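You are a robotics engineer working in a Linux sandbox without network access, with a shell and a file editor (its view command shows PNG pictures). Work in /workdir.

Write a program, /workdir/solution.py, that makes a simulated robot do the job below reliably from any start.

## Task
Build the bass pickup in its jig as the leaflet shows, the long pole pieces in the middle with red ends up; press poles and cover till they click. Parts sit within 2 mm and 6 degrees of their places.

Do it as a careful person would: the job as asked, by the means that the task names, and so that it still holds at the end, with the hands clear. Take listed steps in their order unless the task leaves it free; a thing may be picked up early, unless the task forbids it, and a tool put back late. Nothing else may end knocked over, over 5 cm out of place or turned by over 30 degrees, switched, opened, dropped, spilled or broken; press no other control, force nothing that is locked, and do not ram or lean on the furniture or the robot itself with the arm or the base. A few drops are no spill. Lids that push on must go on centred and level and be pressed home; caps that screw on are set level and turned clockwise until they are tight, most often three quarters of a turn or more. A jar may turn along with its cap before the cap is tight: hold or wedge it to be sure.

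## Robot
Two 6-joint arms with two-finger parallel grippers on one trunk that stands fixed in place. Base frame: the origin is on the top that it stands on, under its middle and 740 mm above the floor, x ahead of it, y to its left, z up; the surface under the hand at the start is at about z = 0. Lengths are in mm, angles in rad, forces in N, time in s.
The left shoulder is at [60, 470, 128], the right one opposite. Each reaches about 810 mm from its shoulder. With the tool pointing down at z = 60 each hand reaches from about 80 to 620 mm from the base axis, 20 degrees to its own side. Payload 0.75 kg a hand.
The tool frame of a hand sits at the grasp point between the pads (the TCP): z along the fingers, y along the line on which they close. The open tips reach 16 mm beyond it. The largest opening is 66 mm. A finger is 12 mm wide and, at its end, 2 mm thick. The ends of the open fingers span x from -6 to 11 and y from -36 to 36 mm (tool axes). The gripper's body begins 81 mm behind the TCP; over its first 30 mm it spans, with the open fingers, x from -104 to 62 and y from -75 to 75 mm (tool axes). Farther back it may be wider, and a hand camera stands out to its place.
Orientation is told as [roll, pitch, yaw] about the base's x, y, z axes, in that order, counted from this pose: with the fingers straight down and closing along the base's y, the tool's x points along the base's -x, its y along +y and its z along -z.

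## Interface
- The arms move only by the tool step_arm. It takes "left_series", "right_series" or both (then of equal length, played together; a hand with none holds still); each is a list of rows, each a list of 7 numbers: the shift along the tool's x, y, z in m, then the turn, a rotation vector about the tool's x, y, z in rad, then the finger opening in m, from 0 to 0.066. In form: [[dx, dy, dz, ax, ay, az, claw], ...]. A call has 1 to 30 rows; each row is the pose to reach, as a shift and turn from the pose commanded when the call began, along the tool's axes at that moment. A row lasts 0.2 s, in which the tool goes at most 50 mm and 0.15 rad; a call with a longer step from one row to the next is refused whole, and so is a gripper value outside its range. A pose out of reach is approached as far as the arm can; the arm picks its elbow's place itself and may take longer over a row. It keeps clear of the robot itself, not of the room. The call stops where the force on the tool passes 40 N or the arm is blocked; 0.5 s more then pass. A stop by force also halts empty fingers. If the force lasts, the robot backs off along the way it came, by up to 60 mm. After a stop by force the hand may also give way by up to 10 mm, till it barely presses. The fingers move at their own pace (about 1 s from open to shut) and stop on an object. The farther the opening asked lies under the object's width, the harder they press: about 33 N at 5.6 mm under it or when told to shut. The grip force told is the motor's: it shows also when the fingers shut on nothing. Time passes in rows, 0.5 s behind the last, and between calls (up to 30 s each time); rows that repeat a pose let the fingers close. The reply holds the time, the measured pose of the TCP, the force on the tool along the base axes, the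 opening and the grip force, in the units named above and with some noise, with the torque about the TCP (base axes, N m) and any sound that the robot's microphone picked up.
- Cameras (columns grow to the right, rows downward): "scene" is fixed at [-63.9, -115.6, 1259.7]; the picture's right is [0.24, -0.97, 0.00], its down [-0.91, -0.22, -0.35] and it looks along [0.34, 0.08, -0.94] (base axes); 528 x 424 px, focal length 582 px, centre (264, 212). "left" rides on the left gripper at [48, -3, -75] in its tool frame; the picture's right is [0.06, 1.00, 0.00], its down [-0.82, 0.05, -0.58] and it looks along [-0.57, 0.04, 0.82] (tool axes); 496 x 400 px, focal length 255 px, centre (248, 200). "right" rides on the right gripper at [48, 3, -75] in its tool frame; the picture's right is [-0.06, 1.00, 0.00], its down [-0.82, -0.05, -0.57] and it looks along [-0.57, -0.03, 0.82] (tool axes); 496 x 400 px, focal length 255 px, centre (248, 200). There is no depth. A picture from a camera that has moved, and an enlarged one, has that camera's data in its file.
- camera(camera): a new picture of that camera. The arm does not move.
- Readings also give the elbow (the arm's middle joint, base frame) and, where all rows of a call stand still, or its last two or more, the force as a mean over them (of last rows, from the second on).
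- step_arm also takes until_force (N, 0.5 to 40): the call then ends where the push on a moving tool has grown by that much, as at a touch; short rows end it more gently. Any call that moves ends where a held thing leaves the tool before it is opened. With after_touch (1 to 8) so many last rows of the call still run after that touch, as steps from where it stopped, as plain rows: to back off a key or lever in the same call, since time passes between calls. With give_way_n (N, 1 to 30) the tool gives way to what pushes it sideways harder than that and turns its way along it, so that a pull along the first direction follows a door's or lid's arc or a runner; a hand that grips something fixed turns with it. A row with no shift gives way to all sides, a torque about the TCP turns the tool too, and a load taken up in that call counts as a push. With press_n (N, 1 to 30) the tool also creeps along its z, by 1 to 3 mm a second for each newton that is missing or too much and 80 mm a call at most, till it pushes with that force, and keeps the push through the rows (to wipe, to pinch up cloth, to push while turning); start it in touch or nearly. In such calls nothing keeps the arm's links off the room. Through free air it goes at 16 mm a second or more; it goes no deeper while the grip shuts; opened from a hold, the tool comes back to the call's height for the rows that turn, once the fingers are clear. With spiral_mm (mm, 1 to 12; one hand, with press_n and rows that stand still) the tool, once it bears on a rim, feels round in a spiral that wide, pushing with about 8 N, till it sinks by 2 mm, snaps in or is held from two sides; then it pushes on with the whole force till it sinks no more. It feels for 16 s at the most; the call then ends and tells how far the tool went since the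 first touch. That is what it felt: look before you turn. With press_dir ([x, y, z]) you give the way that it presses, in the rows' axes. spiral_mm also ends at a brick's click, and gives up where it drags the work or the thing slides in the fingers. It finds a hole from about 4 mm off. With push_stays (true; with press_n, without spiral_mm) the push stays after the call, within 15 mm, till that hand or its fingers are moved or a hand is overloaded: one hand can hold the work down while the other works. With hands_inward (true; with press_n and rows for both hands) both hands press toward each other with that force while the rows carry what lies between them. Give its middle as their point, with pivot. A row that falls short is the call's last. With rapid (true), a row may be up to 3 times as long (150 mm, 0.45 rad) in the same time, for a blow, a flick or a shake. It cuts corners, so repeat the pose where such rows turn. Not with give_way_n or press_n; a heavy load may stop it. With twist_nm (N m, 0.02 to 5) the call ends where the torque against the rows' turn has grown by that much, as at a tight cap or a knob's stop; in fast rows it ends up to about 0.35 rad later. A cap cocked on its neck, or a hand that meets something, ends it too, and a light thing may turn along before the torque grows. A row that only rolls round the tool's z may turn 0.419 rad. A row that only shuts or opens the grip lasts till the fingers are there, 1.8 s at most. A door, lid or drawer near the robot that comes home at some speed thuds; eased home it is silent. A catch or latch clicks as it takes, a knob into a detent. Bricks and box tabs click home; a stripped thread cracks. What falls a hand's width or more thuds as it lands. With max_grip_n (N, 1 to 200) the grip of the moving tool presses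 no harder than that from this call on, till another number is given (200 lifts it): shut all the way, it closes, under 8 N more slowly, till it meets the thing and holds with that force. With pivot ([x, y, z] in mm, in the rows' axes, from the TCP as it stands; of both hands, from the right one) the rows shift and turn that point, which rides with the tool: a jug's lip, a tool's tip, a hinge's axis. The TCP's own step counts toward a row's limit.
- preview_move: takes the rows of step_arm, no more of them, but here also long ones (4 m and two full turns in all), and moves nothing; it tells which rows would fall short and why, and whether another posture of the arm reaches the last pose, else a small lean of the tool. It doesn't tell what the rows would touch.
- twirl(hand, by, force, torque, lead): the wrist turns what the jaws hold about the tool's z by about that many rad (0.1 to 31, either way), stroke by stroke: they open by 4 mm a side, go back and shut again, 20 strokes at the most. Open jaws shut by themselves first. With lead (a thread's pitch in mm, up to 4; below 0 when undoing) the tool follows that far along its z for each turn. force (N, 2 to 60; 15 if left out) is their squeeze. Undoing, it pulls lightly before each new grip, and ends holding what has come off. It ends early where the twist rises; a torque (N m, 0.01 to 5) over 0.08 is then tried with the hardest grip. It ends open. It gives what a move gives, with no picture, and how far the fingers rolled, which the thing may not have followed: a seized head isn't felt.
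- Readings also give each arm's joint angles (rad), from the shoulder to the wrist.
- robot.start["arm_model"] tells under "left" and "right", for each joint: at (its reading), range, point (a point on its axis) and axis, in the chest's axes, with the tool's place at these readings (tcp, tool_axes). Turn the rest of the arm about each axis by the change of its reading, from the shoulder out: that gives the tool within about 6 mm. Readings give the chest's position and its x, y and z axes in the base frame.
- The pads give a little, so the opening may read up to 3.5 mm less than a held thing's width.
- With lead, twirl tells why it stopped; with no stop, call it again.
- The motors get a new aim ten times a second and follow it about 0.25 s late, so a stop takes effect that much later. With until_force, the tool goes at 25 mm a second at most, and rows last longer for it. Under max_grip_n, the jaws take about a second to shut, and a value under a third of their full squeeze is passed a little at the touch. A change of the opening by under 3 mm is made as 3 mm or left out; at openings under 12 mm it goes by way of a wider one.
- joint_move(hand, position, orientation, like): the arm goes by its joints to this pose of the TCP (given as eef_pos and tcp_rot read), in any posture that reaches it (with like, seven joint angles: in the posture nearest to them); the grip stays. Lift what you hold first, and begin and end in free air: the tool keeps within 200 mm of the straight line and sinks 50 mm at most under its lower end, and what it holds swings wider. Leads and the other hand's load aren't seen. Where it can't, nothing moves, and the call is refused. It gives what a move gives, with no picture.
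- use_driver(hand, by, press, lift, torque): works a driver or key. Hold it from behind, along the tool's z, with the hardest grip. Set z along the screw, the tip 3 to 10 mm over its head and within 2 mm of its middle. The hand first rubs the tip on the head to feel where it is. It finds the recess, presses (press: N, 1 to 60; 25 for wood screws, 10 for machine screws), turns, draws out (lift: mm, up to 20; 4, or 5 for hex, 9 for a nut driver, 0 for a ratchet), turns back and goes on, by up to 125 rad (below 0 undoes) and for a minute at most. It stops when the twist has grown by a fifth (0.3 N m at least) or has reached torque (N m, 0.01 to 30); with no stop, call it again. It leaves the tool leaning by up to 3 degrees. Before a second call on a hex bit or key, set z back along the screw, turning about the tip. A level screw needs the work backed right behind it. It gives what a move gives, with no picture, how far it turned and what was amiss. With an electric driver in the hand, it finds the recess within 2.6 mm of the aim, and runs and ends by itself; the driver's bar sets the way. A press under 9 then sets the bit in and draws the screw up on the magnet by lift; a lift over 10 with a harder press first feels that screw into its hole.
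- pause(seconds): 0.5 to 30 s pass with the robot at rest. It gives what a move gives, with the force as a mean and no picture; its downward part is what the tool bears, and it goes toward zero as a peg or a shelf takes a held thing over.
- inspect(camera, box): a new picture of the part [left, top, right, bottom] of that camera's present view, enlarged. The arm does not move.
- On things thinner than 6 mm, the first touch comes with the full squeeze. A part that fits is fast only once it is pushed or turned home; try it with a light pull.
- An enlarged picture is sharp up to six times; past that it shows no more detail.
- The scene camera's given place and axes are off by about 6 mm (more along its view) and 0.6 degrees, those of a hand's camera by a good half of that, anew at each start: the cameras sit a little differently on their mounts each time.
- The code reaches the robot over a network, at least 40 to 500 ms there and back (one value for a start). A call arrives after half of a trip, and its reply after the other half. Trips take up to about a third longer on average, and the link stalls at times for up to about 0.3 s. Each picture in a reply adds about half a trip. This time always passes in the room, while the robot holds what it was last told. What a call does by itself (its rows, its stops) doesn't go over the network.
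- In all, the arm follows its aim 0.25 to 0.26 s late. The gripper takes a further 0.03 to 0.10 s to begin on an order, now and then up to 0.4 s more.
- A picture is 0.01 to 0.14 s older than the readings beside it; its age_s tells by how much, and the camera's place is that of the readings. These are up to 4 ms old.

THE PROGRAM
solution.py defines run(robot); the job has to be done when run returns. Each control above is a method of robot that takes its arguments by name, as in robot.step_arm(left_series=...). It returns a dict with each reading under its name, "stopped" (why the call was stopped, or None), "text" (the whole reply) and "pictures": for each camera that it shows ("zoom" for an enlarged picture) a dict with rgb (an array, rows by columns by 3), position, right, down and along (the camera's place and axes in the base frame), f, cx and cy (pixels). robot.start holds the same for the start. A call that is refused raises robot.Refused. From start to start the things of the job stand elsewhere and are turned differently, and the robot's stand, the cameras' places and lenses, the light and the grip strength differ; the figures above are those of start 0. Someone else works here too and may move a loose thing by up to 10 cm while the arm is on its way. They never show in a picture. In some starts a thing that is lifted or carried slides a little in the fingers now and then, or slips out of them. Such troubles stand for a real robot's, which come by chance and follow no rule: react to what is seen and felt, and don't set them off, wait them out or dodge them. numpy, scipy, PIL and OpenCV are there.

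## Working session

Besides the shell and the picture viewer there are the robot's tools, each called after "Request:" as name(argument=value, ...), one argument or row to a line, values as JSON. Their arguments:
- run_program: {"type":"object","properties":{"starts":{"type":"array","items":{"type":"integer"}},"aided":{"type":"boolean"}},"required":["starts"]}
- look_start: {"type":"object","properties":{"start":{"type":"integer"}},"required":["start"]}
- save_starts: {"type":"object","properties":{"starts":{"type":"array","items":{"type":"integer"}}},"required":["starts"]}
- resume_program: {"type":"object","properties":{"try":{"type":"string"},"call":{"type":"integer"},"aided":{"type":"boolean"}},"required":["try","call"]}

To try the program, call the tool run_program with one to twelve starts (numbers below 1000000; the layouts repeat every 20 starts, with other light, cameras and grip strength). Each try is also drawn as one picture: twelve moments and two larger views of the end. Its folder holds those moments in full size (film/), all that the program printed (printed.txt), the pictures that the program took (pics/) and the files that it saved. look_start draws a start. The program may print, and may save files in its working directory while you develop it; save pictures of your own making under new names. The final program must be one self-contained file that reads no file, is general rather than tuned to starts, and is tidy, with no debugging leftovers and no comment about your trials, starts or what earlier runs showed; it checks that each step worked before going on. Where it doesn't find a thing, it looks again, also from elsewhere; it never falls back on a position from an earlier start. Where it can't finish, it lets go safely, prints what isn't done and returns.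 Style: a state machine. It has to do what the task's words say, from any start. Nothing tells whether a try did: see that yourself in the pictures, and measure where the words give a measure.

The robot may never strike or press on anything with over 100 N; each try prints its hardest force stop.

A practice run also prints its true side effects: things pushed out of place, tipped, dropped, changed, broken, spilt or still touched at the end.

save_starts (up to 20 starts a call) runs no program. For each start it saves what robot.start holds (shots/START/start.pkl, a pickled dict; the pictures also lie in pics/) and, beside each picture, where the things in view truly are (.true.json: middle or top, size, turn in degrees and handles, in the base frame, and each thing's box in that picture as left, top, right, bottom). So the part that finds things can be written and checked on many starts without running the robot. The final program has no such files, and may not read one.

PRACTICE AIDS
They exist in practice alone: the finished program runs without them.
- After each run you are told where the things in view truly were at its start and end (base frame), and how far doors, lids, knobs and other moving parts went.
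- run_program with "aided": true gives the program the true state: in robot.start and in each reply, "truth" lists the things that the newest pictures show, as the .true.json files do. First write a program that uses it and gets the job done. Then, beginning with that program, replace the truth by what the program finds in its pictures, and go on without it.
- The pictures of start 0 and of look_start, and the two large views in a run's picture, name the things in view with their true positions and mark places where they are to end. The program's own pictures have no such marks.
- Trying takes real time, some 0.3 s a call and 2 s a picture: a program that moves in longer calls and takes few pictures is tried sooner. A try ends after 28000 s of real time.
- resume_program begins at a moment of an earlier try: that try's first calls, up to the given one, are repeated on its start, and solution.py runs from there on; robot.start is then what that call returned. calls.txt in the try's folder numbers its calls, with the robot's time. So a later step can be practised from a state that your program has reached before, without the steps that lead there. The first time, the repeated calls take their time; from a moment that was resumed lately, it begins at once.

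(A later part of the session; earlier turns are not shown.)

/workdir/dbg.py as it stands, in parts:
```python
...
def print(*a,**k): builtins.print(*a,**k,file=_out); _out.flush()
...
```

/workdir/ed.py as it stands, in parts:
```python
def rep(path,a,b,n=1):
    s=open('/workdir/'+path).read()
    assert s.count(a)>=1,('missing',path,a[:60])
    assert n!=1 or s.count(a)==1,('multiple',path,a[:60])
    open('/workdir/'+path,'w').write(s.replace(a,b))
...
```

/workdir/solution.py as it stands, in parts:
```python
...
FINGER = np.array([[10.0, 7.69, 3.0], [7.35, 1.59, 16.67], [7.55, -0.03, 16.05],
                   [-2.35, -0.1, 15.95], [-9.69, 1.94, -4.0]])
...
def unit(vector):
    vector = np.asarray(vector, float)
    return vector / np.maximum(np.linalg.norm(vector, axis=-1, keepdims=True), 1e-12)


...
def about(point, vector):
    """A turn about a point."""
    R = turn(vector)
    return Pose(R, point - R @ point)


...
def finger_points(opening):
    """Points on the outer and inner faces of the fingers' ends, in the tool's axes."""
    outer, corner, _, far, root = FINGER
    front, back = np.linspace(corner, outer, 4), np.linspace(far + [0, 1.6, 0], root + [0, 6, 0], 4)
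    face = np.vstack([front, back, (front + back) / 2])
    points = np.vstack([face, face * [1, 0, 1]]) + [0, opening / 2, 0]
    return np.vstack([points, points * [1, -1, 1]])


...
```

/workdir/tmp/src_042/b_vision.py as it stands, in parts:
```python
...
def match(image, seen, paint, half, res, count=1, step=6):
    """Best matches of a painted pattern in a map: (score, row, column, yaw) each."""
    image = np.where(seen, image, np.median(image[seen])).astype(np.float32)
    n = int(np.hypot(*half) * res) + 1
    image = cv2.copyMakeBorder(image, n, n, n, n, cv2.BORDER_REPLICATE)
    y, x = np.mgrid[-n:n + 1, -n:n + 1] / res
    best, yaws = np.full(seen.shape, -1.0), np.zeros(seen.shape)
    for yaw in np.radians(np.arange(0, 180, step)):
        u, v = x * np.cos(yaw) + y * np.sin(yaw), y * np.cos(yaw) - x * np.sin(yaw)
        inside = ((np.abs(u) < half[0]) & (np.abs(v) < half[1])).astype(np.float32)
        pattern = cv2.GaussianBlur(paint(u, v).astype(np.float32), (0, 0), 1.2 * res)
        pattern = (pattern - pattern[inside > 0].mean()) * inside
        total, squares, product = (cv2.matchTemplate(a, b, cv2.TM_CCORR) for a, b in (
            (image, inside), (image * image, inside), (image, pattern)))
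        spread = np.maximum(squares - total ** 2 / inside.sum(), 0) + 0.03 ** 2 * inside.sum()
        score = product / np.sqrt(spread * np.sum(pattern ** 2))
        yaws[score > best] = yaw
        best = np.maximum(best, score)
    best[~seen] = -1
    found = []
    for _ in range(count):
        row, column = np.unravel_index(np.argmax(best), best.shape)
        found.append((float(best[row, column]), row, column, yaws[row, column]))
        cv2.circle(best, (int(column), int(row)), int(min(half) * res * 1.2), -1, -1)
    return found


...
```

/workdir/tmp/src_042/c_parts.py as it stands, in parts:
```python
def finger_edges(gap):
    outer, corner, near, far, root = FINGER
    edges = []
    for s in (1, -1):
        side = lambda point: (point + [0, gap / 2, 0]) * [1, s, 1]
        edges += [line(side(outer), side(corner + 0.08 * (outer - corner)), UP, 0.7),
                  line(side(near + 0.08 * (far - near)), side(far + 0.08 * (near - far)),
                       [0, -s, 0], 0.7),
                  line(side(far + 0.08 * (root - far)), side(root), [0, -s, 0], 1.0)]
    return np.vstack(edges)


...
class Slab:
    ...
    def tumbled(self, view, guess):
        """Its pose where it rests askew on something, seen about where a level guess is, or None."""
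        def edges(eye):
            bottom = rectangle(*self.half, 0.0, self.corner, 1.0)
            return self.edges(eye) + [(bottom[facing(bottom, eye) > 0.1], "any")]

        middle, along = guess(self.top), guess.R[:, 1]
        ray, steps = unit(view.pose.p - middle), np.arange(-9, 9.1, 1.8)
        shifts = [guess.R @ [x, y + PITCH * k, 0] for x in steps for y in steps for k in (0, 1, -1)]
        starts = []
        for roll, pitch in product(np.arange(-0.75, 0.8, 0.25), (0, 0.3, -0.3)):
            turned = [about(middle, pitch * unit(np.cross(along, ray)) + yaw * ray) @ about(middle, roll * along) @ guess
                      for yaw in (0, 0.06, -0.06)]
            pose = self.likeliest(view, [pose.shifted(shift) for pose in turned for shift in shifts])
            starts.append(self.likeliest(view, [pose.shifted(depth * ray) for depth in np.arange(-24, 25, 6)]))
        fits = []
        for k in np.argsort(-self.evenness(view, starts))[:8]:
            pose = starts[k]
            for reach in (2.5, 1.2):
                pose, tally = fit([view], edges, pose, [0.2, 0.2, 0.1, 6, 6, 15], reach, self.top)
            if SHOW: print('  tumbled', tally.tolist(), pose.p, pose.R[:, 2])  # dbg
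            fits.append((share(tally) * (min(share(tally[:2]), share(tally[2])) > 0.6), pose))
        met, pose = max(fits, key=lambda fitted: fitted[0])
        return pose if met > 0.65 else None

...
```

```bash
cd /workdir && python3 - <<'E'
from ed import *
rep('src/c_parts.py','''    outer, corner, near, far, root = FINGER
    points = np.vstack([FINGER,''','''    outer, corner, _, far, root = FINGER
    points = np.vstack([FINGER,''')
rep('src/c_parts.py','''            turned = [about(middle, pitch * unit(np.cross(along, ray)) + yaw * ray) @ about(middle, roll * along) @ guess
                      for yaw in (0, 0.06, -0.06)]
''','''            rolled = about(middle, roll * along) @ guess
            turned = [about(middle, pitch * unit(np.cross(along, ray)) + yaw * ray) @ rolled for yaw in (0, 0.06, -0.06)]
'''.replace("@ rolled for yaw in (0, 0.06, -0.06)]","@ rolled\n                      for yaw in (0, 0.06, -0.06)]"))
rep('src/b_vision.py','total, squares, product = (','total, squares, overlap = (')
rep('src/b_vision.py','score = product / np.sqrt','score = overlap / np.sqrt')
E
./build.sh && awk 'length>120{print FILENAME": "FNR": "length}' solution.py; python3 -c "import solution; print('ok')"; md5sum solution.py
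```

```text
ok
5804a7048b207a3312571e0e3c1791e0  solution.py
```

Request:
run_program(
  starts=[300,301,302,303,304,305,306,307,308,309,310,311],
)

```text
start 300: the program ran to its end; ended at 852 s after 1047 calls; force stops 0; side effects: none; picture: runs/043_start300/film.png
truly, at the start (base frame, mm): pickup coil middle [393.0, -140.0, 18.0], turned -3.0 degrees; pickup coil middle [486.0, -223.0, 18.0], turned -98.0 degrees; short pole piece middle [380.0, 165.0, 23.0], turned -90.0 degrees; long pole piece middle [425.0, 165.0, 25.0], turned -90.0 degrees; long pole piece middle [335.0, 165.0, 25.0], turned -90.0 degrees; short pole piece middle [380.0, 81.0, 23.0], turned -90.0 degrees; short pole piece middle [425.0, 81.0, 23.0], turned -90.0 degrees; long pole piece middle [380.0, 123.0, 25.0], turned -90.0 degrees; long pole piece middle [425.0, 123.0, 25.0], turned -90.0 degrees; short pole piece middle [335.0, 123.0, 23.0], turned -90.0 degrees; pickup cover middle [211.0, -132.0, 18.0], turned -89.0 degrees; pickup baseplate middle [345.0, -50.0, 29.0], turned -90.0 degrees; pickup project board middle [365.0, -50.0, 16.0], turned -90.0 degrees; pickup leaflet middle [636.0, -56.0, 133.0], turned -88.0 degrees; tour t-shirt middle [364.0, 436.0, 35.0], its own corners (two of the hem, then the upper outer ends) [[388.0, 376.0, 1.0], [341.0, 427.0, 1.0], [375.0, 542.0, 1.0], [403.0, 461.0, 1.0]], the middle of its top edge [386.0, 452.0, 77.0], 17% lying open
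truly, at the end (base frame, mm): pickup coil middle [358.0, -50.0, 39.0], turned 90.0 degrees; pickup coil middle [333.0, -49.0, 39.0], turned -90.0 degrees; short pole piece middle [358.0, -78.0, 39.0], turned -90.0 degrees; long pole piece middle [333.0, -40.0, 41.0], turned -91.0 degrees; long pole piece middle [358.0, -40.0, 41.0], turned -90.0 degrees; short pole piece middle [358.0, -21.0, 39.0], turned -89.0 degrees; short pole piece middle [333.0, -21.0, 39.0], turned -88.0 degrees; long pole piece middle [358.0, -59.0, 41.0], turned -90.0 degrees; long pole piece middle [333.0, -59.0, 41.0], turned -89.0 degrees; short pole piece middle [333.0, -78.0, 39.0], turned -78.0 degrees; pickup cover middle [345.0, -49.0, 38.0], turned -90.0 degrees; tour t-shirt middle [364.0, 436.0, 35.0], its own corners (two of the hem, then the upper outer ends) [[388.0, 376.0, 1.0], [341.0, 427.0, 1.0], [375.0, 542.0, 1.0], [403.0, 461.0, 1.0]], the middle of its top edge [386.0, 452.0, 77.0], 17% lying open; orange patch plug middle [292.0, -489.0, 7.0], turned 172.0 degrees; red patch plug middle [253.0, -489.0, 7.0], turned 8.0 degrees; orange patch plug middle [328.0, -489.0, 7.0], turned 11.0 degrees; red patch plug middle [217.0, -489.0, 7.0], turned 155.0 degrees

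start 301: the program ran to its end; ended at 1319 s after 1102 calls; force stops 0; side effects: none; picture: runs/043_start301/film.png
truly, at the start (base frame, mm): pickup coil middle [455.0, 8.0, 18.0], turned -61.0 degrees; pickup coil middle [449.0, -99.0, 18.0], turned -15.0 degrees; short pole piece middle [380.0, 165.0, 23.0], turned -90.0 degrees; long pole piece middle [425.0, 165.0, 25.0], turned -90.0 degrees; long pole piece middle [335.0, 165.0, 25.0], turned -90.0 degrees; short pole piece middle [380.0, 81.0, 23.0], turned -90.0 degrees; short pole piece middle [425.0, 81.0, 23.0], turned -90.0 degrees; long pole piece middle [380.0, 123.0, 25.0], turned -90.0 degrees; long pole piece middle [425.0, 123.0, 25.0], turned -90.0 degrees; short pole piece middle [335.0, 123.0, 23.0], turned -90.0 degrees; pickup cover middle [226.0, -181.0, 22.0], turned -127.0 degrees; pickup baseplate middle [345.0, -50.0, 29.0], turned -90.0 degrees; pickup project board middle [365.0, -50.0, 16.0], turned -90.0 degrees; tour t-shirt middle [364.0, 436.0, 35.0], its own corners (two of the hem, then the upper outer ends) [[388.0, 376.0, 1.0], [341.0, 427.0, 1.0], [375.0, 542.0, 1.0], [403.0, 460.0, 1.0]], the middle of its top edge [386.0, 452.0, 77.0], 17% lying open; pickup leaflet middle [627.0, -70.0, 133.0], turned -90.0 degrees
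truly, at the end (base frame, mm): pickup coil middle [332.0, -50.0, 39.0], turned -90.0 degrees; pickup coil middle [357.0, -50.0, 39.0], turned 90.0 degrees; short pole piece middle [357.0, -78.0, 39.0], turned -90.0 degrees; long pole piece middle [332.0, -40.0, 41.0], turned -90.0 degrees; long pole piece middle [357.0, -40.0, 41.0], turned -90.0 degrees; short pole piece middle [357.0, -21.0, 39.0], turned -90.0 degrees; short pole piece middle [332.0, -21.0, 39.0], turned -88.0 degrees; long pole piece middle [357.0, -59.0, 41.0], turned -91.0 degrees; long pole piece middle [332.0, -59.0, 41.0], turned -90.0 degrees; short pole piece middle [332.0, -78.0, 39.0], turned -90.0 degrees; pickup cover middle [345.0, -50.0, 38.0], turned -90.0 degrees; tour t-shirt middle [364.0, 436.0, 35.0], its own corners (two of the hem, then the upper outer ends) [[388.0, 376.0, 1.0], [341.0, 427.0, 1.0], [375.0, 542.0, 1.0], [403.0, 460.0, 1.0]], the middle of its top edge [386.0, 452.0, 77.0], 17% lying open; orange patch plug middle [292.0, -489.0, 7.0], turned 172.0 degrees; orange patch plug middle [328.0, -489.0, 7.0], turned 11.0 degrees; red patch plug middle [253.0, -489.0, 7.0], turned 8.0 degrees; orange patch lead middle [310.0, -600.0, 3.0]

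start 302: the program ran to its end; ended at 1181 s after 1083 calls; force stops 0; side effects: none; picture: runs/043_start302/film.png
truly, at the start (base frame, mm): pickup coil middle [426.0, -265.0, 18.0], turned 57.0 degrees; pickup coil middle [522.0, -209.0, 6.0], turned 91.0 degrees; short pole piece middle [380.0, 165.0, 23.0], turned -90.0 degrees; long pole piece middle [425.0, 165.0, 25.0], turned -90.0 degrees; long pole piece middle [335.0, 165.0, 25.0], turned -90.0 degrees; short pole piece middle [380.0, 81.0, 23.0], turned -90.0 degrees; short pole piece middle [425.0, 81.0, 23.0], turned -90.0 degrees; long pole piece middle [380.0, 123.0, 25.0], turned -90.0 degrees; long pole piece middle [425.0, 123.0, 25.0], turned -90.0 degrees; short pole piece middle [335.0, 123.0, 23.0], turned -90.0 degrees; pickup cover middle [227.0, -237.0, 22.0], turned 59.0 degrees; pickup baseplate middle [345.0, -50.0, 29.0], turned -90.0 degrees; pickup project board middle [365.0, -50.0, 16.0], turned -90.0 degrees; tour t-shirt middle [364.0, 436.0, 35.0], its own corners (two of the hem, then the upper outer ends) [[388.0, 376.0, 1.0], [341.0, 427.0, 1.0], [375.0, 542.0, 1.0], [403.0, 460.0, 1.0]], the middle of its top edge [386.0, 452.0, 77.0], 17% lying open; pickup leaflet middle [640.0, -35.0, 133.0], turned -90.0 degrees
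truly, at the end (base frame, mm): pickup coil middle [332.0, -49.0, 39.0], turned 90.0 degrees; pickup coil middle [357.0, -50.0, 39.0], turned 90.0 degrees; short pole piece middle [357.0, -78.0, 39.0], turned -90.0 degrees; long pole piece middle [332.0, -40.0, 41.0], turned -109.0 degrees; long pole piece middle [357.0, -40.0, 41.0], turned -89.0 degrees; short pole piece middle [357.0, -21.0, 39.0], turned -90.0 degrees; short pole piece middle [332.0, -21.0, 39.0], turned -90.0 degrees; long pole piece middle [357.0, -59.0, 41.0], turned -91.0 degrees; long pole piece middle [332.0, -59.0, 41.0], turned -90.0 degrees; short pole piece middle [332.0, -78.0, 39.0], turned -90.0 degrees; pickup cover middle [345.0, -49.0, 38.0], turned 90.0 degrees; tour t-shirt middle [364.0, 436.0, 35.0], its own corners (two of the hem, then the upper outer ends) [[388.0, 376.0, 1.0], [341.0, 427.0, 1.0], [375.0, 542.0, 1.0], [403.0, 460.0, 1.0]], the middle of its top edge [386.0, 452.0, 77.0], 17% lying open; orange patch plug middle [292.0, -489.0, 7.0], turned 172.0 degrees; orange patch plug middle [328.0, -489.0, 7.0], turned 11.0 degrees; pickup baseplate middle [345.0, -49.0, 29.0], turned -90.0 degrees; orange patch lead middle [310.0, -600.0, 3.0]

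start 303: the program ran to its end; ended at 1276 s after 1074 calls; force stops 0; side effects: none; picture: runs/043_start303/film.png
truly, at the start (base frame, mm): pickup coil middle [424.0, -179.0, 18.0], turned -120.0 degrees; pickup coil middle [429.0, -33.0, 18.0], turned 65.0 degrees; short pole piece middle [380.0, 165.0, 23.0], turned -90.0 degrees; long pole piece middle [425.0, 165.0, 25.0], turned -90.0 degrees; long pole piece middle [335.0, 165.0, 25.0], turned -90.0 degrees; short pole piece middle [380.0, 81.0, 23.0], turned -90.0 degrees; short pole piece middle [425.0, 81.0, 23.0], turned -90.0 degrees; long pole piece middle [380.0, 123.0, 25.0], turned -90.0 degrees; long pole piece middle [425.0, 123.0, 25.0], turned -90.0 degrees; short pole piece middle [335.0, 123.0, 23.0], turned -90.0 degrees; pickup cover middle [214.0, -196.0, 20.0], turned -143.0 degrees; pickup baseplate middle [345.0, -50.0, 29.0], turned -90.0 degrees; pickup project board middle [365.0, -50.0, 16.0], turned -90.0 degrees; tour t-shirt middle [364.0, 436.0, 35.0], its own corners (two of the hem, then the upper outer ends) [[388.0, 376.0, 1.0], [341.0, 427.0, 1.0], [375.0, 542.0, 1.0], [403.0, 461.0, 1.0]], the middle of its top edge [386.0, 452.0, 77.0], 17% lying open; pickup leaflet middle [625.0, -38.0, 133.0], turned -88.0 degrees
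truly, at the end (base frame, mm): pickup coil middle [358.0, -49.0, 39.0], turned -90.0 degrees; pickup coil middle [332.0, -50.0, 39.0], turned 90.0 degrees; short pole piece middle [357.0, -78.0, 39.0], turned -82.0 degrees; long pole piece middle [332.0, -40.0, 41.0], turned -90.0 degrees; long pole piece middle [357.0, -40.0, 41.0], turned -89.0 degrees; short pole piece middle [357.0, -21.0, 39.0], turned -90.0 degrees; short pole piece middle [332.0, -21.0, 39.0], turned -91.0 degrees; long pole piece middle [357.0, -59.0, 41.0], turned -90.0 degrees; long pole piece middle [332.0, -59.0, 41.0], turned -90.0 degrees; short pole piece middle [332.0, -78.0, 39.0], turned -84.0 degrees; pickup cover middle [345.0, -49.0, 38.0], turned -90.0 degrees; tour t-shirt middle [364.0, 436.0, 35.0], its own corners (two of the hem, then the upper outer ends) [[388.0, 376.0, 1.0], [341.0, 427.0, 1.0], [375.0, 542.0, 1.0], [403.0, 461.0, 1.0]], the middle of its top edge [386.0, 452.0, 77.0], 17% lying open; orange patch plug middle [292.0, -489.0, 7.0], turned 172.0 degrees; orange patch plug middle [328.0, -489.0, 7.0], turned 11.0 degrees; pickup baseplate middle [345.0, -49.0, 29.0], turned -90.0 degrees; orange patch lead middle [310.0, -600.0, 3.0]

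start 304: the program ran to its end; ended at 904 s after 1206 calls; force stops 0; side effects: none; picture: runs/043_start304/film.png
truly, at the start (base frame, mm): pickup coil middle [442.0, -180.0, 18.0], turned -105.0 degrees; pickup coil middle [449.0, -29.0, 18.0], turned 97.0 degrees; short pole piece middle [380.0, 165.0, 23.0], turned -90.0 degrees; long pole piece middle [425.0, 165.0, 25.0], turned -90.0 degrees; long pole piece middle [335.0, 165.0, 25.0], turned -90.0 degrees; short pole piece middle [380.0, 81.0, 23.0], turned -90.0 degrees; short pole piece middle [425.0, 81.0, 23.0], turned -90.0 degrees; long pole piece middle [380.0, 123.0, 25.0], turned -90.0 degrees; long pole piece middle [425.0, 123.0, 25.0], turned -90.0 degrees; short pole piece middle [335.0, 123.0, 23.0], turned -90.0 degrees; pickup cover middle [222.0, -201.0, 21.0], turned -150.0 degrees; pickup baseplate middle [345.0, -50.0, 29.0], turned -90.0 degrees; pickup project board middle [365.0, -50.0, 16.0], turned -90.0 degrees; pickup leaflet middle [631.0, -51.0, 133.0], turned -87.0 degrees; tour t-shirt middle [364.0, 436.0, 35.0], its own corners (two of the hem, then the upper outer ends) [[388.0, 376.0, 1.0], [341.0, 427.0, 1.0], [375.0, 542.0, 1.0], [403.0, 461.0, 1.0]], the middle of its top edge [386.0, 452.0, 77.0], 17% lying open; orange patch plug middle [328.0, -489.0, 7.0], turned 11.0 degrees
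truly, at the end (base frame, mm): pickup coil middle [357.0, -49.0, 39.0], turned -90.0 degrees; pickup coil middle [332.0, -49.0, 39.0], turned 89.0 degrees; short pole piece middle [357.0, -78.0, 39.0], turned -76.0 degrees; long pole piece middle [332.0, -40.0, 41.0], turned -90.0 degrees; long pole piece middle [357.0, -40.0, 41.0], turned -71.0 degrees; short pole piece middle [357.0, -21.0, 39.0], turned -88.0 degrees; short pole piece middle [332.0, -21.0, 39.0], turned -90.0 degrees; long pole piece middle [357.0, -59.0, 41.0], turned -91.0 degrees; long pole piece middle [332.0, -59.0, 41.0], turned -86.0 degrees; short pole piece middle [332.0, -78.0, 39.0], turned -80.0 degrees; pickup cover middle [345.0, -49.0, 38.0], turned -91.0 degrees; tour t-shirt middle [364.0, 436.0, 35.0], its own corners (two of the hem, then the upper outer ends) [[388.0, 376.0, 1.0], [341.0, 427.0, 1.0], [375.0, 542.0, 1.0], [403.0, 461.0, 1.0]], the middle of its top edge [386.0, 452.0, 77.0], 17% lying open; orange patch plug middle [292.0, -489.0, 7.0], turned 172.0 degrees; orange patch plug middle [328.0, -489.0, 7.0], turned 11.0 degrees; red patch plug middle [253.0, -489.0, 7.0], turned 8.0 degrees; red patch plug middle [217.0, -489.0, 7.0], turned 155.0 degrees

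start 305: the program ran to its end; ended at 964 s after 1084 calls; force stops 0; side effects: none; picture: runs/043_start305/film.png
truly, at the start (base frame, mm): pickup coil middle [452.0, 27.0, 18.0], turned 11.0 degrees; pickup coil middle [468.0, -190.0, 18.0], turned 105.0 degrees; short pole piece middle [380.0, 215.0, 23.0], turned -90.0 degrees; long pole piece middle [425.0, 215.0, 25.0], turned -90.0 degrees; long pole piece middle [335.0, 215.0, 25.0], turned -90.0 degrees; short pole piece middle [380.0, 131.0, 23.0], turned -90.0 degrees; short pole piece middle [425.0, 131.0, 23.0], turned -90.0 degrees; long pole piece middle [380.0, 173.0, 25.0], turned -90.0 degrees; long pole piece middle [425.0, 173.0, 25.0], turned -90.0 degrees; short pole piece middle [335.0, 173.0, 23.0], turned -90.0 degrees; pickup cover middle [205.0, -116.0, 18.0], turned 111.0 degrees; pickup baseplate middle [345.0, 0.0, 29.0], turned -90.0 degrees; pickup project board middle [365.0, 0.0, 16.0], turned -90.0 degrees; tour t-shirt middle [364.0, 486.0, 35.0], its own corners (two of the hem, then the upper outer ends) [[388.0, 426.0, 1.0], [341.0, 477.0, 1.0], [375.0, 592.0, 1.0], [403.0, 510.0, 1.0]], the middle of its top edge [386.0, 502.0, 77.0], 17% lying open; pickup leaflet middle [636.0, -20.0, 133.0], turned -90.0 degrees
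truly, at the end (base frame, mm): pickup coil middle [332.0, 0.0, 39.0], turned -91.0 degrees; pickup coil middle [357.0, 0.0, 39.0], turned 90.0 degrees; short pole piece middle [357.0, -28.0, 39.0], turned -90.0 degrees; long pole piece middle [332.0, 10.0, 41.0], turned -90.0 degrees; long pole piece middle [357.0, 10.0, 41.0], turned -90.0 degrees; short pole piece middle [357.0, 29.0, 39.0], turned -89.0 degrees; short pole piece middle [332.0, 29.0, 39.0], turned -91.0 degrees; long pole piece middle [357.0, -9.0, 41.0], turned -90.0 degrees; long pole piece middle [332.0, -9.0, 41.0], turned -81.0 degrees; short pole piece middle [332.0, -28.0, 39.0], turned -89.0 degrees; pickup cover middle [344.0, 0.0, 38.0], turned 89.0 degrees; orange patch plug middle [292.0, -439.0, 7.0], turned 172.0 degrees; red patch plug middle [253.0, -439.0, 7.0], turned 8.0 degrees; orange patch plug middle [328.0, -439.0, 7.0], turned 11.0 degrees; tour t-shirt middle [364.0, 486.0, 35.0], its own corners (two of the hem, then the upper outer ends) [[388.0, 426.0, 1.0], [341.0, 477.0, 1.0], [375.0, 592.0, 1.0], [403.0, 510.0, 1.0]], the middle of its top edge [386.0, 502.0, 77.0], 17% lying open; red patch plug middle [217.0, -439.0, 7.0], turned 155.0 degrees

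start 306: the program ran to its end; ended at 1105 s after 1050 calls; force stops 0; side effects: none; picture: runs/043_start306/film.png
truly, at the start (base frame, mm): pickup coil middle [450.0, -73.0, 18.0], turned -48.0 degrees; pickup coil middle [441.0, -209.0, 18.0], turned -10.0 degrees; short pole piece middle [380.0, 165.0, 23.0], turned -90.0 degrees; long pole piece middle [425.0, 165.0, 25.0], turned -90.0 degrees; long pole piece middle [335.0, 165.0, 25.0], turned -90.0 degrees; short pole piece middle [380.0, 81.0, 23.0], turned -90.0 degrees; short pole piece middle [425.0, 81.0, 23.0], turned -90.0 degrees; long pole piece middle [380.0, 123.0, 25.0], turned -90.0 degrees; long pole piece middle [425.0, 123.0, 25.0], turned -90.0 degrees; short pole piece middle [335.0, 123.0, 23.0], turned -90.0 degrees; pickup cover middle [211.0, -236.0, 19.0], turned -77.0 degrees; pickup baseplate middle [345.0, -50.0, 29.0], turned -90.0 degrees; pickup project board middle [365.0, -50.0, 16.0], turned -90.0 degrees; pickup leaflet middle [627.0, 38.0, 133.0], turned -89.0 degrees; tour t-shirt middle [364.0, 436.0, 35.0], its own corners (two of the hem, then the upper outer ends) [[388.0, 376.0, 1.0], [341.0, 427.0, 1.0], [375.0, 542.0, 1.0], [403.0, 460.0, 1.0]], the middle of its top edge [386.0, 452.0, 77.0], 17% lying open
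truly, at the end (base frame, mm): pickup coil middle [333.0, -50.0, 39.0], turned -89.0 degrees; pickup coil middle [357.0, -49.0, 39.0], turned 91.0 degrees; short pole piece middle [358.0, -78.0, 39.0], turned -89.0 degrees; long pole piece middle [332.0, -40.0, 41.0], turned -89.0 degrees; long pole piece middle [357.0, -40.0, 41.0], turned -89.0 degrees; short pole piece middle [357.0, -21.0, 39.0], turned -93.0 degrees; short pole piece middle [332.0, -21.0, 39.0], turned -89.0 degrees; long pole piece middle [357.0, -59.0, 41.0], turned -79.0 degrees; long pole piece middle [332.0, -59.0, 41.0], turned -89.0 degrees; short pole piece middle [333.0, -78.0, 39.0], turned -89.0 degrees; pickup cover middle [345.0, -50.0, 38.0], turned -89.0 degrees; tour t-shirt middle [364.0, 436.0, 35.0], its own corners (two of the hem, then the upper outer ends) [[388.0, 376.0, 1.0], [341.0, 427.0, 1.0], [375.0, 542.0, 1.0], [403.0, 460.0, 1.0]], the middle of its top edge [386.0, 452.0, 77.0], 17% lying open; orange patch plug middle [292.0, -489.0, 7.0], turned 172.0 degrees; red patch plug middle [253.0, -489.0, 7.0], turned 8.0 degrees; orange patch plug middle [328.0, -489.0, 7.0], turned 11.0 degrees; red patch plug middle [217.0, -489.0, 7.0], turned 155.0 degrees

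start 307: the program ran to its end; ended at 960 s after 1187 calls; force stops 1, the hardest at 42 N; side effects: none; picture: runs/043_start307/film.png
truly, at the start (base frame, mm): pickup coil middle [481.0, 10.0, 18.0], turned -11.0 degrees; pickup coil middle [378.0, -215.0, 18.0], turned -95.0 degrees; short pole piece middle [380.0, 165.0, 23.0], turned -90.0 degrees; long pole piece middle [425.0, 165.0, 25.0], turned -90.0 degrees; long pole piece middle [335.0, 165.0, 25.0], turned -90.0 degrees; short pole piece middle [380.0, 81.0, 23.0], turned -90.0 degrees; short pole piece middle [425.0, 81.0, 23.0], turned -90.0 degrees; long pole piece middle [380.0, 123.0, 25.0], turned -90.0 degrees; long pole piece middle [425.0, 123.0, 25.0], turned -90.0 degrees; short pole piece middle [335.0, 123.0, 23.0], turned -90.0 degrees; pickup cover middle [258.0, -202.0, 22.0], turned 108.0 degrees; pickup baseplate middle [345.0, -50.0, 29.0], turned -90.0 degrees; pickup project board middle [365.0, -50.0, 16.0], turned -90.0 degrees; pickup leaflet middle [635.0, -50.0, 133.0], turned -90.0 degrees; tour t-shirt middle [364.0, 436.0, 35.0], its own corners (two of the hem, then the upper outer ends) [[388.0, 376.0, 1.0], [341.0, 427.0, 1.0], [375.0, 542.0, 1.0], [403.0, 460.0, 1.0]], the middle of its top edge [386.0, 452.0, 77.0], 17% lying open
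truly, at the end (base frame, mm): pickup coil middle [333.0, -50.0, 39.0], turned -89.0 degrees; pickup coil middle [358.0, -50.0, 39.0], turned -90.0 degrees; short pole piece middle [358.0, -78.0, 39.0], turned -89.0 degrees; long pole piece middle [333.0, -40.0, 41.0], turned -90.0 degrees; long pole piece middle [358.0, -40.0, 41.0], turned -86.0 degrees; short pole piece middle [358.0, -21.0, 39.0], turned -90.0 degrees; short pole piece middle [333.0, -21.0, 39.0], turned -90.0 degrees; long pole piece middle [358.0, -59.0, 41.0], turned -115.0 degrees; long pole piece middle [333.0, -59.0, 41.0], turned -90.0 degrees; short pole piece middle [333.0, -78.0, 39.0], turned -86.0 degrees; pickup cover middle [345.0, -49.0, 38.0], turned 90.0 degrees; tour t-shirt middle [364.0, 436.0, 35.0], its own corners (two of the hem, then the upper outer ends) [[388.0, 376.0, 1.0], [341.0, 427.0, 1.0], [375.0, 542.0, 1.0], [403.0, 460.0, 1.0]], the middle of its top edge [386.0, 452.0, 77.0], 17% lying open; orange patch plug middle [292.0, -489.0, 7.0], turned 172.0 degrees; red patch plug middle [253.0, -489.0, 7.0], turned 8.0 degrees; orange patch plug middle [328.0, -489.0, 7.0], turned 11.0 degrees; red patch plug middle [217.0, -489.0, 7.0], turned 155.0 degrees

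start 308: the program ran to its end; ended at 846 s after 1015 calls; force stops 0; side effects: none; picture: runs/043_start308/film.png
truly, at the start (base frame, mm): pickup coil middle [330.0, -308.0, 18.0], turned -49.0 degrees; pickup coil middle [430.0, -168.0, 18.0], turned 143.0 degrees; short pole piece middle [330.0, 115.0, 23.0], turned -90.0 degrees; long pole piece middle [375.0, 115.0, 25.0], turned -90.0 degrees; long pole piece middle [285.0, 115.0, 25.0], turned -90.0 degrees; short pole piece middle [330.0, 31.0, 23.0], turned -90.0 degrees; short pole piece middle [375.0, 31.0, 23.0], turned -90.0 degrees; long pole piece middle [330.0, 73.0, 25.0], turned -90.0 degrees; long pole piece middle [375.0, 73.0, 25.0], turned -90.0 degrees; short pole piece middle [285.0, 73.0, 23.0], turned -90.0 degrees; pickup cover middle [197.0, -210.0, 22.0], turned 44.0 degrees; pickup baseplate middle [295.0, -100.0, 29.0], turned -90.0 degrees; pickup project board middle [315.0, -100.0, 16.0], turned -90.0 degrees; pickup leaflet middle [591.0, -99.0, 133.0], turned -90.0 degrees; tour t-shirt middle [314.0, 386.0, 35.0], its own corners (two of the hem, then the upper outer ends) [[338.0, 326.0, 1.0], [291.0, 377.0, 1.0], [325.0, 492.0, 1.0], [353.0, 410.0, 1.0]], the middle of its top edge [336.0, 402.0, 77.0], 17% lying open
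truly, at the end (base frame, mm): pickup coil middle [282.0, -99.0, 39.0], turned 90.0 degrees; pickup coil middle [307.0, -99.0, 39.0], turned 90.0 degrees; short pole piece middle [307.0, -128.0, 39.0], turned -107.0 degrees; long pole piece middle [282.0, -90.0, 41.0], turned -90.0 degrees; long pole piece middle [307.0, -90.0, 41.0], turned -90.0 degrees; short pole piece middle [307.0, -71.0, 39.0], turned -89.0 degrees; short pole piece middle [282.0, -71.0, 39.0], turned -90.0 degrees; long pole piece middle [307.0, -109.0, 41.0], turned -90.0 degrees; long pole piece middle [282.0, -109.0, 41.0], turned -89.0 degrees; short pole piece middle [282.0, -128.0, 39.0], turned -90.0 degrees; pickup cover middle [295.0, -100.0, 38.0], turned 90.0 degrees; tour t-shirt middle [314.0, 386.0, 35.0], its own corners (two of the hem, then the upper outer ends) [[338.0, 326.0, 1.0], [291.0, 377.0, 1.0], [325.0, 492.0, 1.0], [353.0, 410.0, 1.0]], the middle of its top edge [336.0, 402.0, 77.0], 17% lying open; pickup baseplate middle [295.0, -100.0, 29.0], turned -90.0 degrees; orange patch plug middle [278.0, -539.0, 7.0], turned 11.0 degrees; orange patch plug middle [242.0, -539.0, 7.0], turned 172.0 degrees; pickup project board middle [315.0, -100.0, 16.0], turned -90.0 degrees

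start 309: the program ran to its end; ended at 959 s after 1087 calls; force stops 0; side effects: none; picture: runs/043_start309/film.png
truly, at the start (base frame, mm): pickup coil middle [401.0, -192.0, 18.0], turned 20.0 degrees; pickup coil middle [477.0, 5.0, 18.0], turned -169.0 degrees; short pole piece middle [380.0, 165.0, 23.0], turned -90.0 degrees; long pole piece middle [425.0, 165.0, 25.0], turned -90.0 degrees; long pole piece middle [335.0, 165.0, 25.0], turned -90.0 degrees; short pole piece middle [380.0, 81.0, 23.0], turned -90.0 degrees; short pole piece middle [425.0, 81.0, 23.0], turned -90.0 degrees; long pole piece middle [380.0, 123.0, 25.0], turned -90.0 degrees; long pole piece middle [425.0, 123.0, 25.0], turned -90.0 degrees; short pole piece middle [335.0, 123.0, 23.0], turned -90.0 degrees; pickup cover middle [266.0, -284.0, 22.0], turned 180.0 degrees; pickup baseplate middle [345.0, -50.0, 29.0], turned -90.0 degrees; pickup project board middle [365.0, -50.0, 16.0], turned -90.0 degrees; pickup leaflet middle [637.0, -37.0, 133.0], turned -89.0 degrees; tour t-shirt middle [364.0, 436.0, 35.0], its own corners (two of the hem, then the upper outer ends) [[388.0, 376.0, 1.0], [341.0, 427.0, 1.0], [375.0, 542.0, 1.0], [403.0, 460.0, 1.0]], the middle of its top edge [386.0, 452.0, 77.0], 17% lying open
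truly, at the end (base frame, mm): pickup coil middle [357.0, -49.0, 39.0], turned 90.0 degrees; pickup coil middle [332.0, -49.0, 39.0], turned -90.0 degrees; short pole piece middle [357.0, -78.0, 39.0], turned -91.0 degrees; long pole piece middle [332.0, -40.0, 41.0], turned -88.0 degrees; long pole piece middle [357.0, -40.0, 41.0], turned -90.0 degrees; short pole piece middle [357.0, -21.0, 39.0], turned -90.0 degrees; short pole piece middle [332.0, -21.0, 39.0], turned -91.0 degrees; long pole piece middle [357.0, -59.0, 41.0], turned -95.0 degrees; long pole piece middle [332.0, -59.0, 41.0], turned -89.0 degrees; short pole piece middle [332.0, -78.0, 39.0], turned -90.0 degrees; pickup cover middle [344.0, -50.0, 38.0], turned -89.0 degrees; tour t-shirt middle [364.0, 436.0, 35.0], its own corners (two of the hem, then the upper outer ends) [[388.0, 376.0, 1.0], [341.0, 427.0, 1.0], [375.0, 542.0, 1.0], [403.0, 460.0, 1.0]], the middle of its top edge [386.0, 452.0, 77.0], 17% lying open; red patch plug middle [253.0, -489.0, 7.0], turned 8.0 degrees; orange patch plug middle [292.0, -489.0, 7.0], turned 172.0 degrees; orange patch plug middle [328.0, -489.0, 7.0], turned 11.0 degrees; pickup baseplate middle [344.0, -50.0, 29.0], turned -90.0 degrees

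start 310: the program ran to its end; ended at 892 s after 1084 calls; force stops 0; side effects: none; picture: runs/043_start310/film.png
truly, at the start (base frame, mm): pickup coil middle [487.0, -133.0, 18.0], turned 127.0 degrees; pickup coil middle [468.0, 90.0, 18.0], turned 100.0 degrees; short pole piece middle [380.0, 165.0, 23.0], turned -90.0 degrees; long pole piece middle [425.0, 165.0, 25.0], turned -90.0 degrees; long pole piece middle [335.0, 165.0, 25.0], turned -90.0 degrees; short pole piece middle [380.0, 81.0, 23.0], turned -90.0 degrees; short pole piece middle [425.0, 81.0, 23.0], turned -90.0 degrees; long pole piece middle [380.0, 123.0, 25.0], turned -90.0 degrees; long pole piece middle [425.0, 123.0, 25.0], turned -90.0 degrees; short pole piece middle [335.0, 123.0, 23.0], turned -90.0 degrees; pickup cover middle [228.0, -174.0, 22.0], turned -169.0 degrees; pickup baseplate middle [345.0, -50.0, 29.0], turned -90.0 degrees; pickup project board middle [365.0, -50.0, 16.0], turned -90.0 degrees; pickup leaflet middle [635.0, -50.0, 133.0], turned -90.0 degrees; tour t-shirt middle [364.0, 436.0, 35.0], its own corners (two of the hem, then the upper outer ends) [[388.0, 376.0, 1.0], [341.0, 427.0, 1.0], [375.0, 542.0, 1.0], [403.0, 460.0, 1.0]], the middle of its top edge [386.0, 452.0, 77.0], 17% lying open
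truly, at the end (base frame, mm): pickup coil middle [358.0, -49.0, 39.0], turned 90.0 degrees; pickup coil middle [333.0, -49.0, 39.0], turned 91.0 degrees; short pole piece middle [358.0, -78.0, 39.0], turned -90.0 degrees; long pole piece middle [333.0, -40.0, 41.0], turned -89.0 degrees; long pole piece middle [358.0, -40.0, 41.0], turned -89.0 degrees; short pole piece middle [358.0, -21.0, 39.0], turned -84.0 degrees; short pole piece middle [333.0, -21.0, 39.0], turned -90.0 degrees; long pole piece middle [358.0, -59.0, 41.0], turned -90.0 degrees; long pole piece middle [333.0, -59.0, 41.0], turned -91.0 degrees; short pole piece middle [333.0, -78.0, 39.0], turned -90.0 degrees; pickup cover middle [345.0, -49.0, 38.0], turned -90.0 degrees; tour t-shirt middle [364.0, 436.0, 35.0], its own corners (two of the hem, then the upper outer ends) [[388.0, 376.0, 1.0], [341.0, 427.0, 1.0], [375.0, 542.0, 1.0], [403.0, 460.0, 1.0]], the middle of its top edge [386.0, 452.0, 77.0], 17% lying open; orange patch plug middle [328.0, -489.0, 7.0], turned 11.0 degrees; orange patch plug middle [292.0, -489.0, 7.0], turned 172.0 degrees; red patch plug middle [253.0, -489.0, 7.0], turned 8.0 degrees; pickup baseplate middle [345.0, -49.0, 29.0], turned -90.0 degrees

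start 311: the program ran to its end; ended at 849 s after 1041 calls; force stops 0; side effects: none; picture: runs/043_start311/film.png
truly, at the start (base frame, mm): pickup coil middle [386.0, -209.0, 18.0], turned -78.0 degrees; pickup coil middle [443.0, -30.0, 18.0], turned 90.0 degrees; short pole piece middle [380.0, 165.0, 23.0], turned -90.0 degrees; long pole piece middle [425.0, 165.0, 25.0], turned -90.0 degrees; long pole piece middle [335.0, 165.0, 25.0], turned -90.0 degrees; short pole piece middle [380.0, 81.0, 23.0], turned -90.0 degrees; short pole piece middle [425.0, 81.0, 23.0], turned -90.0 degrees; long pole piece middle [380.0, 123.0, 25.0], turned -90.0 degrees; long pole piece middle [425.0, 123.0, 25.0], turned -90.0 degrees; short pole piece middle [335.0, 123.0, 23.0], turned -90.0 degrees; pickup cover middle [237.0, -278.0, 22.0], turned -21.0 degrees; pickup baseplate middle [345.0, -50.0, 29.0], turned -90.0 degrees; pickup project board middle [365.0, -50.0, 16.0], turned -90.0 degrees; tour t-shirt middle [364.0, 436.0, 35.0], its own corners (two of the hem, then the upper outer ends) [[388.0, 376.0, 1.0], [341.0, 427.0, 1.0], [375.0, 542.0, 1.0], [403.0, 460.0, 1.0]], the middle of its top edge [386.0, 452.0, 77.0], 17% lying open; pickup leaflet middle [629.0, 65.0, 133.0], turned -91.0 degrees
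truly, at the end (base frame, mm): pickup coil middle [357.0, -50.0, 39.0], turned -89.0 degrees; pickup coil middle [333.0, -50.0, 39.0], turned -90.0 degrees; short pole piece middle [357.0, -78.0, 39.0], turned -88.0 degrees; long pole piece middle [332.0, -41.0, 41.0], turned -89.0 degrees; long pole piece middle [357.0, -40.0, 41.0], turned -89.0 degrees; short pole piece middle [357.0, -21.0, 39.0], turned -90.0 degrees; short pole piece middle [332.0, -22.0, 39.0], turned -87.0 degrees; long pole piece middle [357.0, -59.0, 41.0], turned -89.0 degrees; long pole piece middle [332.0, -60.0, 41.0], turned -89.0 degrees; short pole piece middle [332.0, -79.0, 39.0], turned -90.0 degrees; pickup cover middle [345.0, -50.0, 38.0], turned 91.0 degrees; tour t-shirt middle [364.0, 436.0, 35.0], its own corners (two of the hem, then the upper outer ends) [[388.0, 376.0, 1.0], [341.0, 427.0, 1.0], [375.0, 542.0, 1.0], [403.0, 460.0, 1.0]], the middle of its top edge [386.0, 452.0, 77.0], 17% lying open; orange patch plug middle [328.0, -489.0, 7.0], turned 11.0 degrees; orange patch plug middle [292.0, -489.0, 7.0], turned 172.0 degrees; red patch plug middle [253.0, -489.0, 7.0], turned 8.0 degrees; red patch plug middle [217.0, -489.0, 7.0], turned 155.0 degrees
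```

```bash
cd /workdir && ls runs/043_start307 && for s in $(seq 300 311); do d=runs/043_start$s; echo "$s printed:[$(cat $d/printed.txt | tr '\n' ' ' | cut -c1-200)] snaps $(grep -ci 'snap\|click' $d/calls.txt) thuds $(grep -ci thud $d/calls.txt) left $(grep -ci 'left the\|slip\|lost' $d/calls.txt)"; done; head -5 runs/043_start307/calls.txt | cut -c1-250; grep -n -i "stop\|joint_move" runs/043_start307/calls.txt | cut -c1-300
```

```text
calls.txt
film
film.png
pics
printed.txt
solution.py
300 printed:[] snaps 0 thuds 0 left 0
301 printed:[] snaps 0 thuds 0 left 0
302 printed:[] snaps 0 thuds 0 left 0
303 printed:[] snaps 0 thuds 0 left 0
304 printed:[] snaps 0 thuds 0 left 0
305 printed:[] snaps 0 thuds 0 left 0
306 printed:[] snaps 0 thuds 0 left 0
307 printed:[] snaps 0 thuds 0 left 0
308 printed:[] snaps 0 thuds 0 left 0
309 printed:[] snaps 0 thuds 0 left 0
310 printed:[] snaps 0 thuds 0 left 0
311 printed:[] snaps 0 thuds 0 left 0
1 1.6 s step_arm
2 4.0 s step_arm
3 4.1 s inspect
4 6.3 s step_arm
5 6.4 s camera
1151:1151 930.3 s joint_move
```

View /workdir/runs/043_start307/film.png

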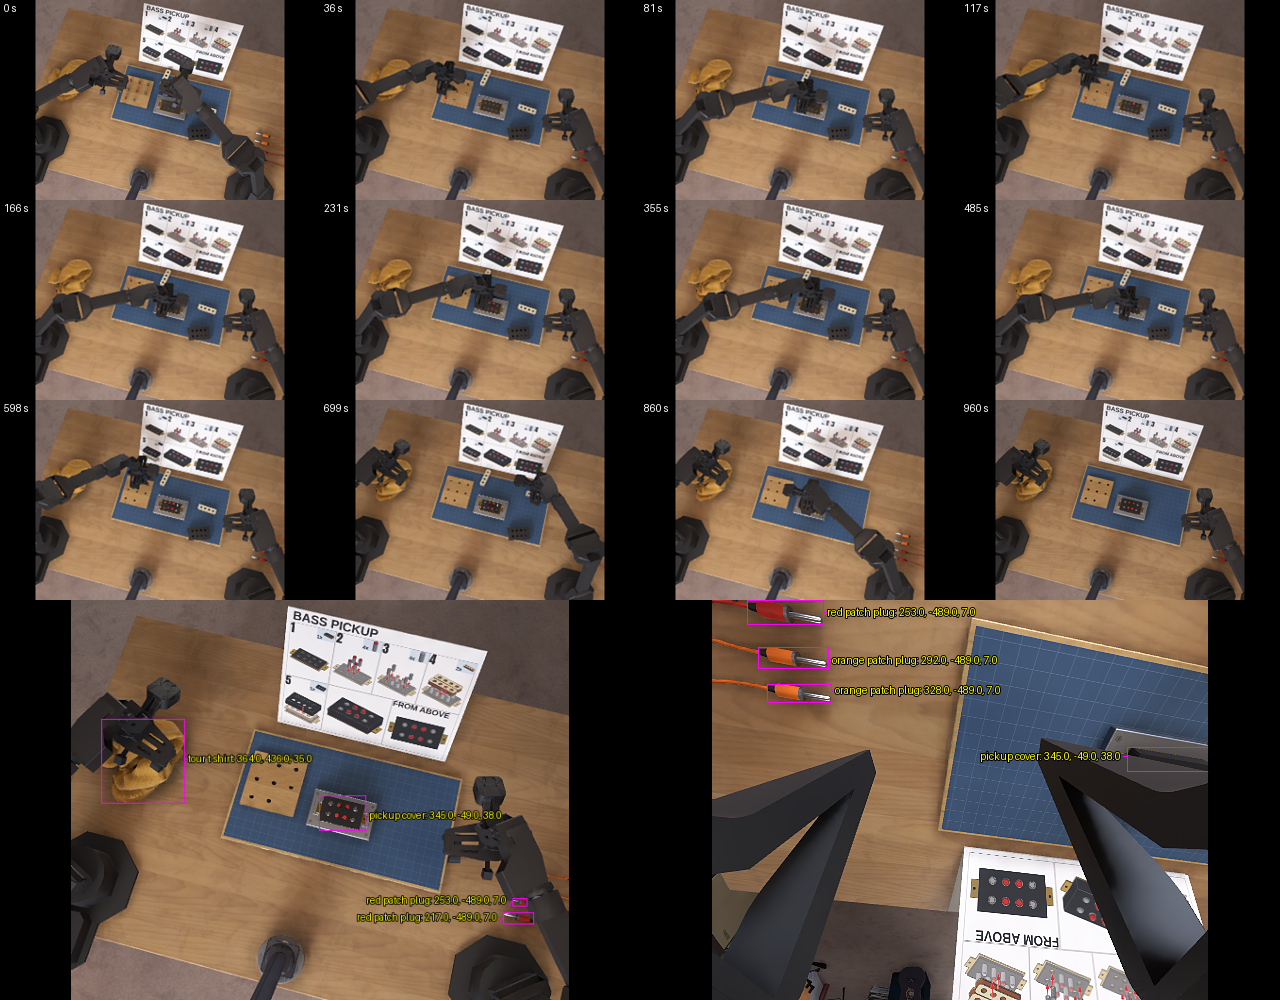

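```bash
cd /workdir && d=runs/043_start307; ls $d/pics | grep png | tail -22 | tr '\n' ' '; echo; grep -n -v step_arm $d/calls.txt | tail -24 | cut -d: -f2 | tr '\n' ';'; echo; for s in $(seq 300 311); do echo -n "$s:$(ls runs/043_start$s/pics | grep -c png) "; done; echo; python3 - <<'E'
import glob,cv2,numpy as np
fs=sorted(glob.glob('/workdir/runs/043_start307/pics/*.png'))[-12:]
ims=[]
for f in fs:
    im=cv2.resize(cv2.imread(f),(330,266)); cv2.putText(im,f.split('/')[-1],(3,16),0,.5,(0,255,0),1); ims.append(im)
cv2.imwrite('/workdir/tmp/m.png',np.vstack([np.hstack(ims[k:k+4]) for k in (0,4,8)]))
E
```

```text
867_left.png 882_left.png 883_zoom.png 888_right.png 889_zoom.png 900_zoom.png 901_zoom.png 904_right.png 905_zoom.png 914_zoom.png 933_zoom.png 940_right.png 941_zoom.png 948_right.png 949_zoom.png 954_zoom.png 955_zoom.png 987_right.png 988_zoom.png 990_right.png 991_zoom.png 998_zoom.png 
974 787.6 s inspect;978 790.2 s inspect;979 790.4 s inspect;1012 817.0 s camera;1013 817.1 s inspect;1017 823.4 s camera;1018 823.8 s inspect;1027 833.6 s inspect;1043 847.2 s inspect;1050 853.5 s camera;1051 853.6 s inspect;1058 859.2 s camera;1059 859.3 s inspect;1067 865.1 s inspect;1068 865.3 s inspect;1109 898.1 s camera;1110 898.3 s inspect;1117 903.4 s camera;1149 929.2 s camera;1150 929.4 s inspect;1151 930.3 s joint_move;1156 933.6 s camera;1184 955.6 s camera;1185 955.8 s inspect;
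300:165 301:167 302:168 303:166 304:187 305:171 306:168 307:182 308:165 309:169 310:166 311:161 
```

View /workdir/tmp/m.png

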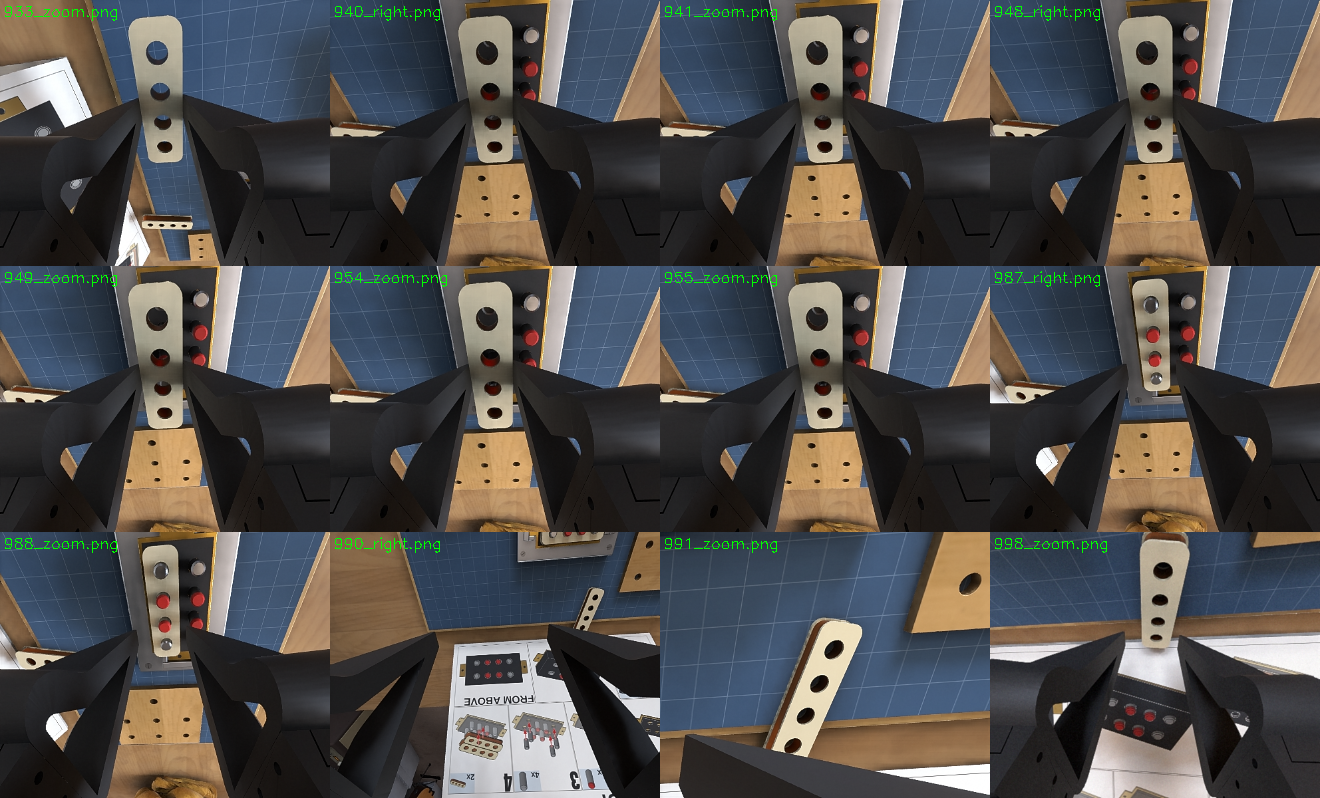

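```bash
cd /workdir && cat > fp.py <<'E'
# fp.py RUN_startS first last [cols] : pictures of a clean run by number
import glob,cv2,sys,numpy as np
num=lambda f:int(f.split('/')[-1].split('_')[0])
fs=[f for f in sorted(glob.glob('/workdir/runs/%s/pics/*.png'%sys.argv[1]),key=num) if int(sys.argv[2])<=num(f)<=int(sys.argv[3])]
c=int(sys.argv[4]) if len(sys.argv)>4 else 4; w=1320//c; h=w*400//496
ims=[]
for f in fs:
    im=cv2.resize(cv2.imread(f),(w,h),interpolation=cv2.INTER_AREA); cv2.putText(im,f.split('/')[-1][:-4],(3,12),0,.4,(0,255,0),1); ims.append(im)
ims+=[0*ims[0]]*(-len(ims)%c)
cv2.imwrite('/workdir/tmp/m.png',np.vstack([np.hstack(ims[k:k+c]) for k in range(0,len(ims),c)]))
E
ls runs/043_start307/pics | grep png | sort -n | tail -12 | tr '\n' ' '; python3 fp.py 043_start307 1195 2000; sed -n 1116,1151p runs/043_start307/calls.txt | awk '{printf "%s ",$2}'
```

```text
1114_right.png 1115_zoom.png 1124_zoom.png 1125_zoom.png 1166_right.png 1167_zoom.png 1174_right.png 1207_right.png 1208_zoom.png 1214_right.png 1243_right.png 1244_zoom.png 903.3 903.4 904.3 905.1 905.9 906.7 907.5 908.3 909.0 909.8 910.6 911.4 912.2 913.0 913.8 914.6 915.4 916.2 917.0 917.8 918.6 919.4 920.2 921.0 921.7 922.5 923.3 924.1 924.9 926.0 927.0 927.9 929.1 929.2 929.4 930.3 
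```

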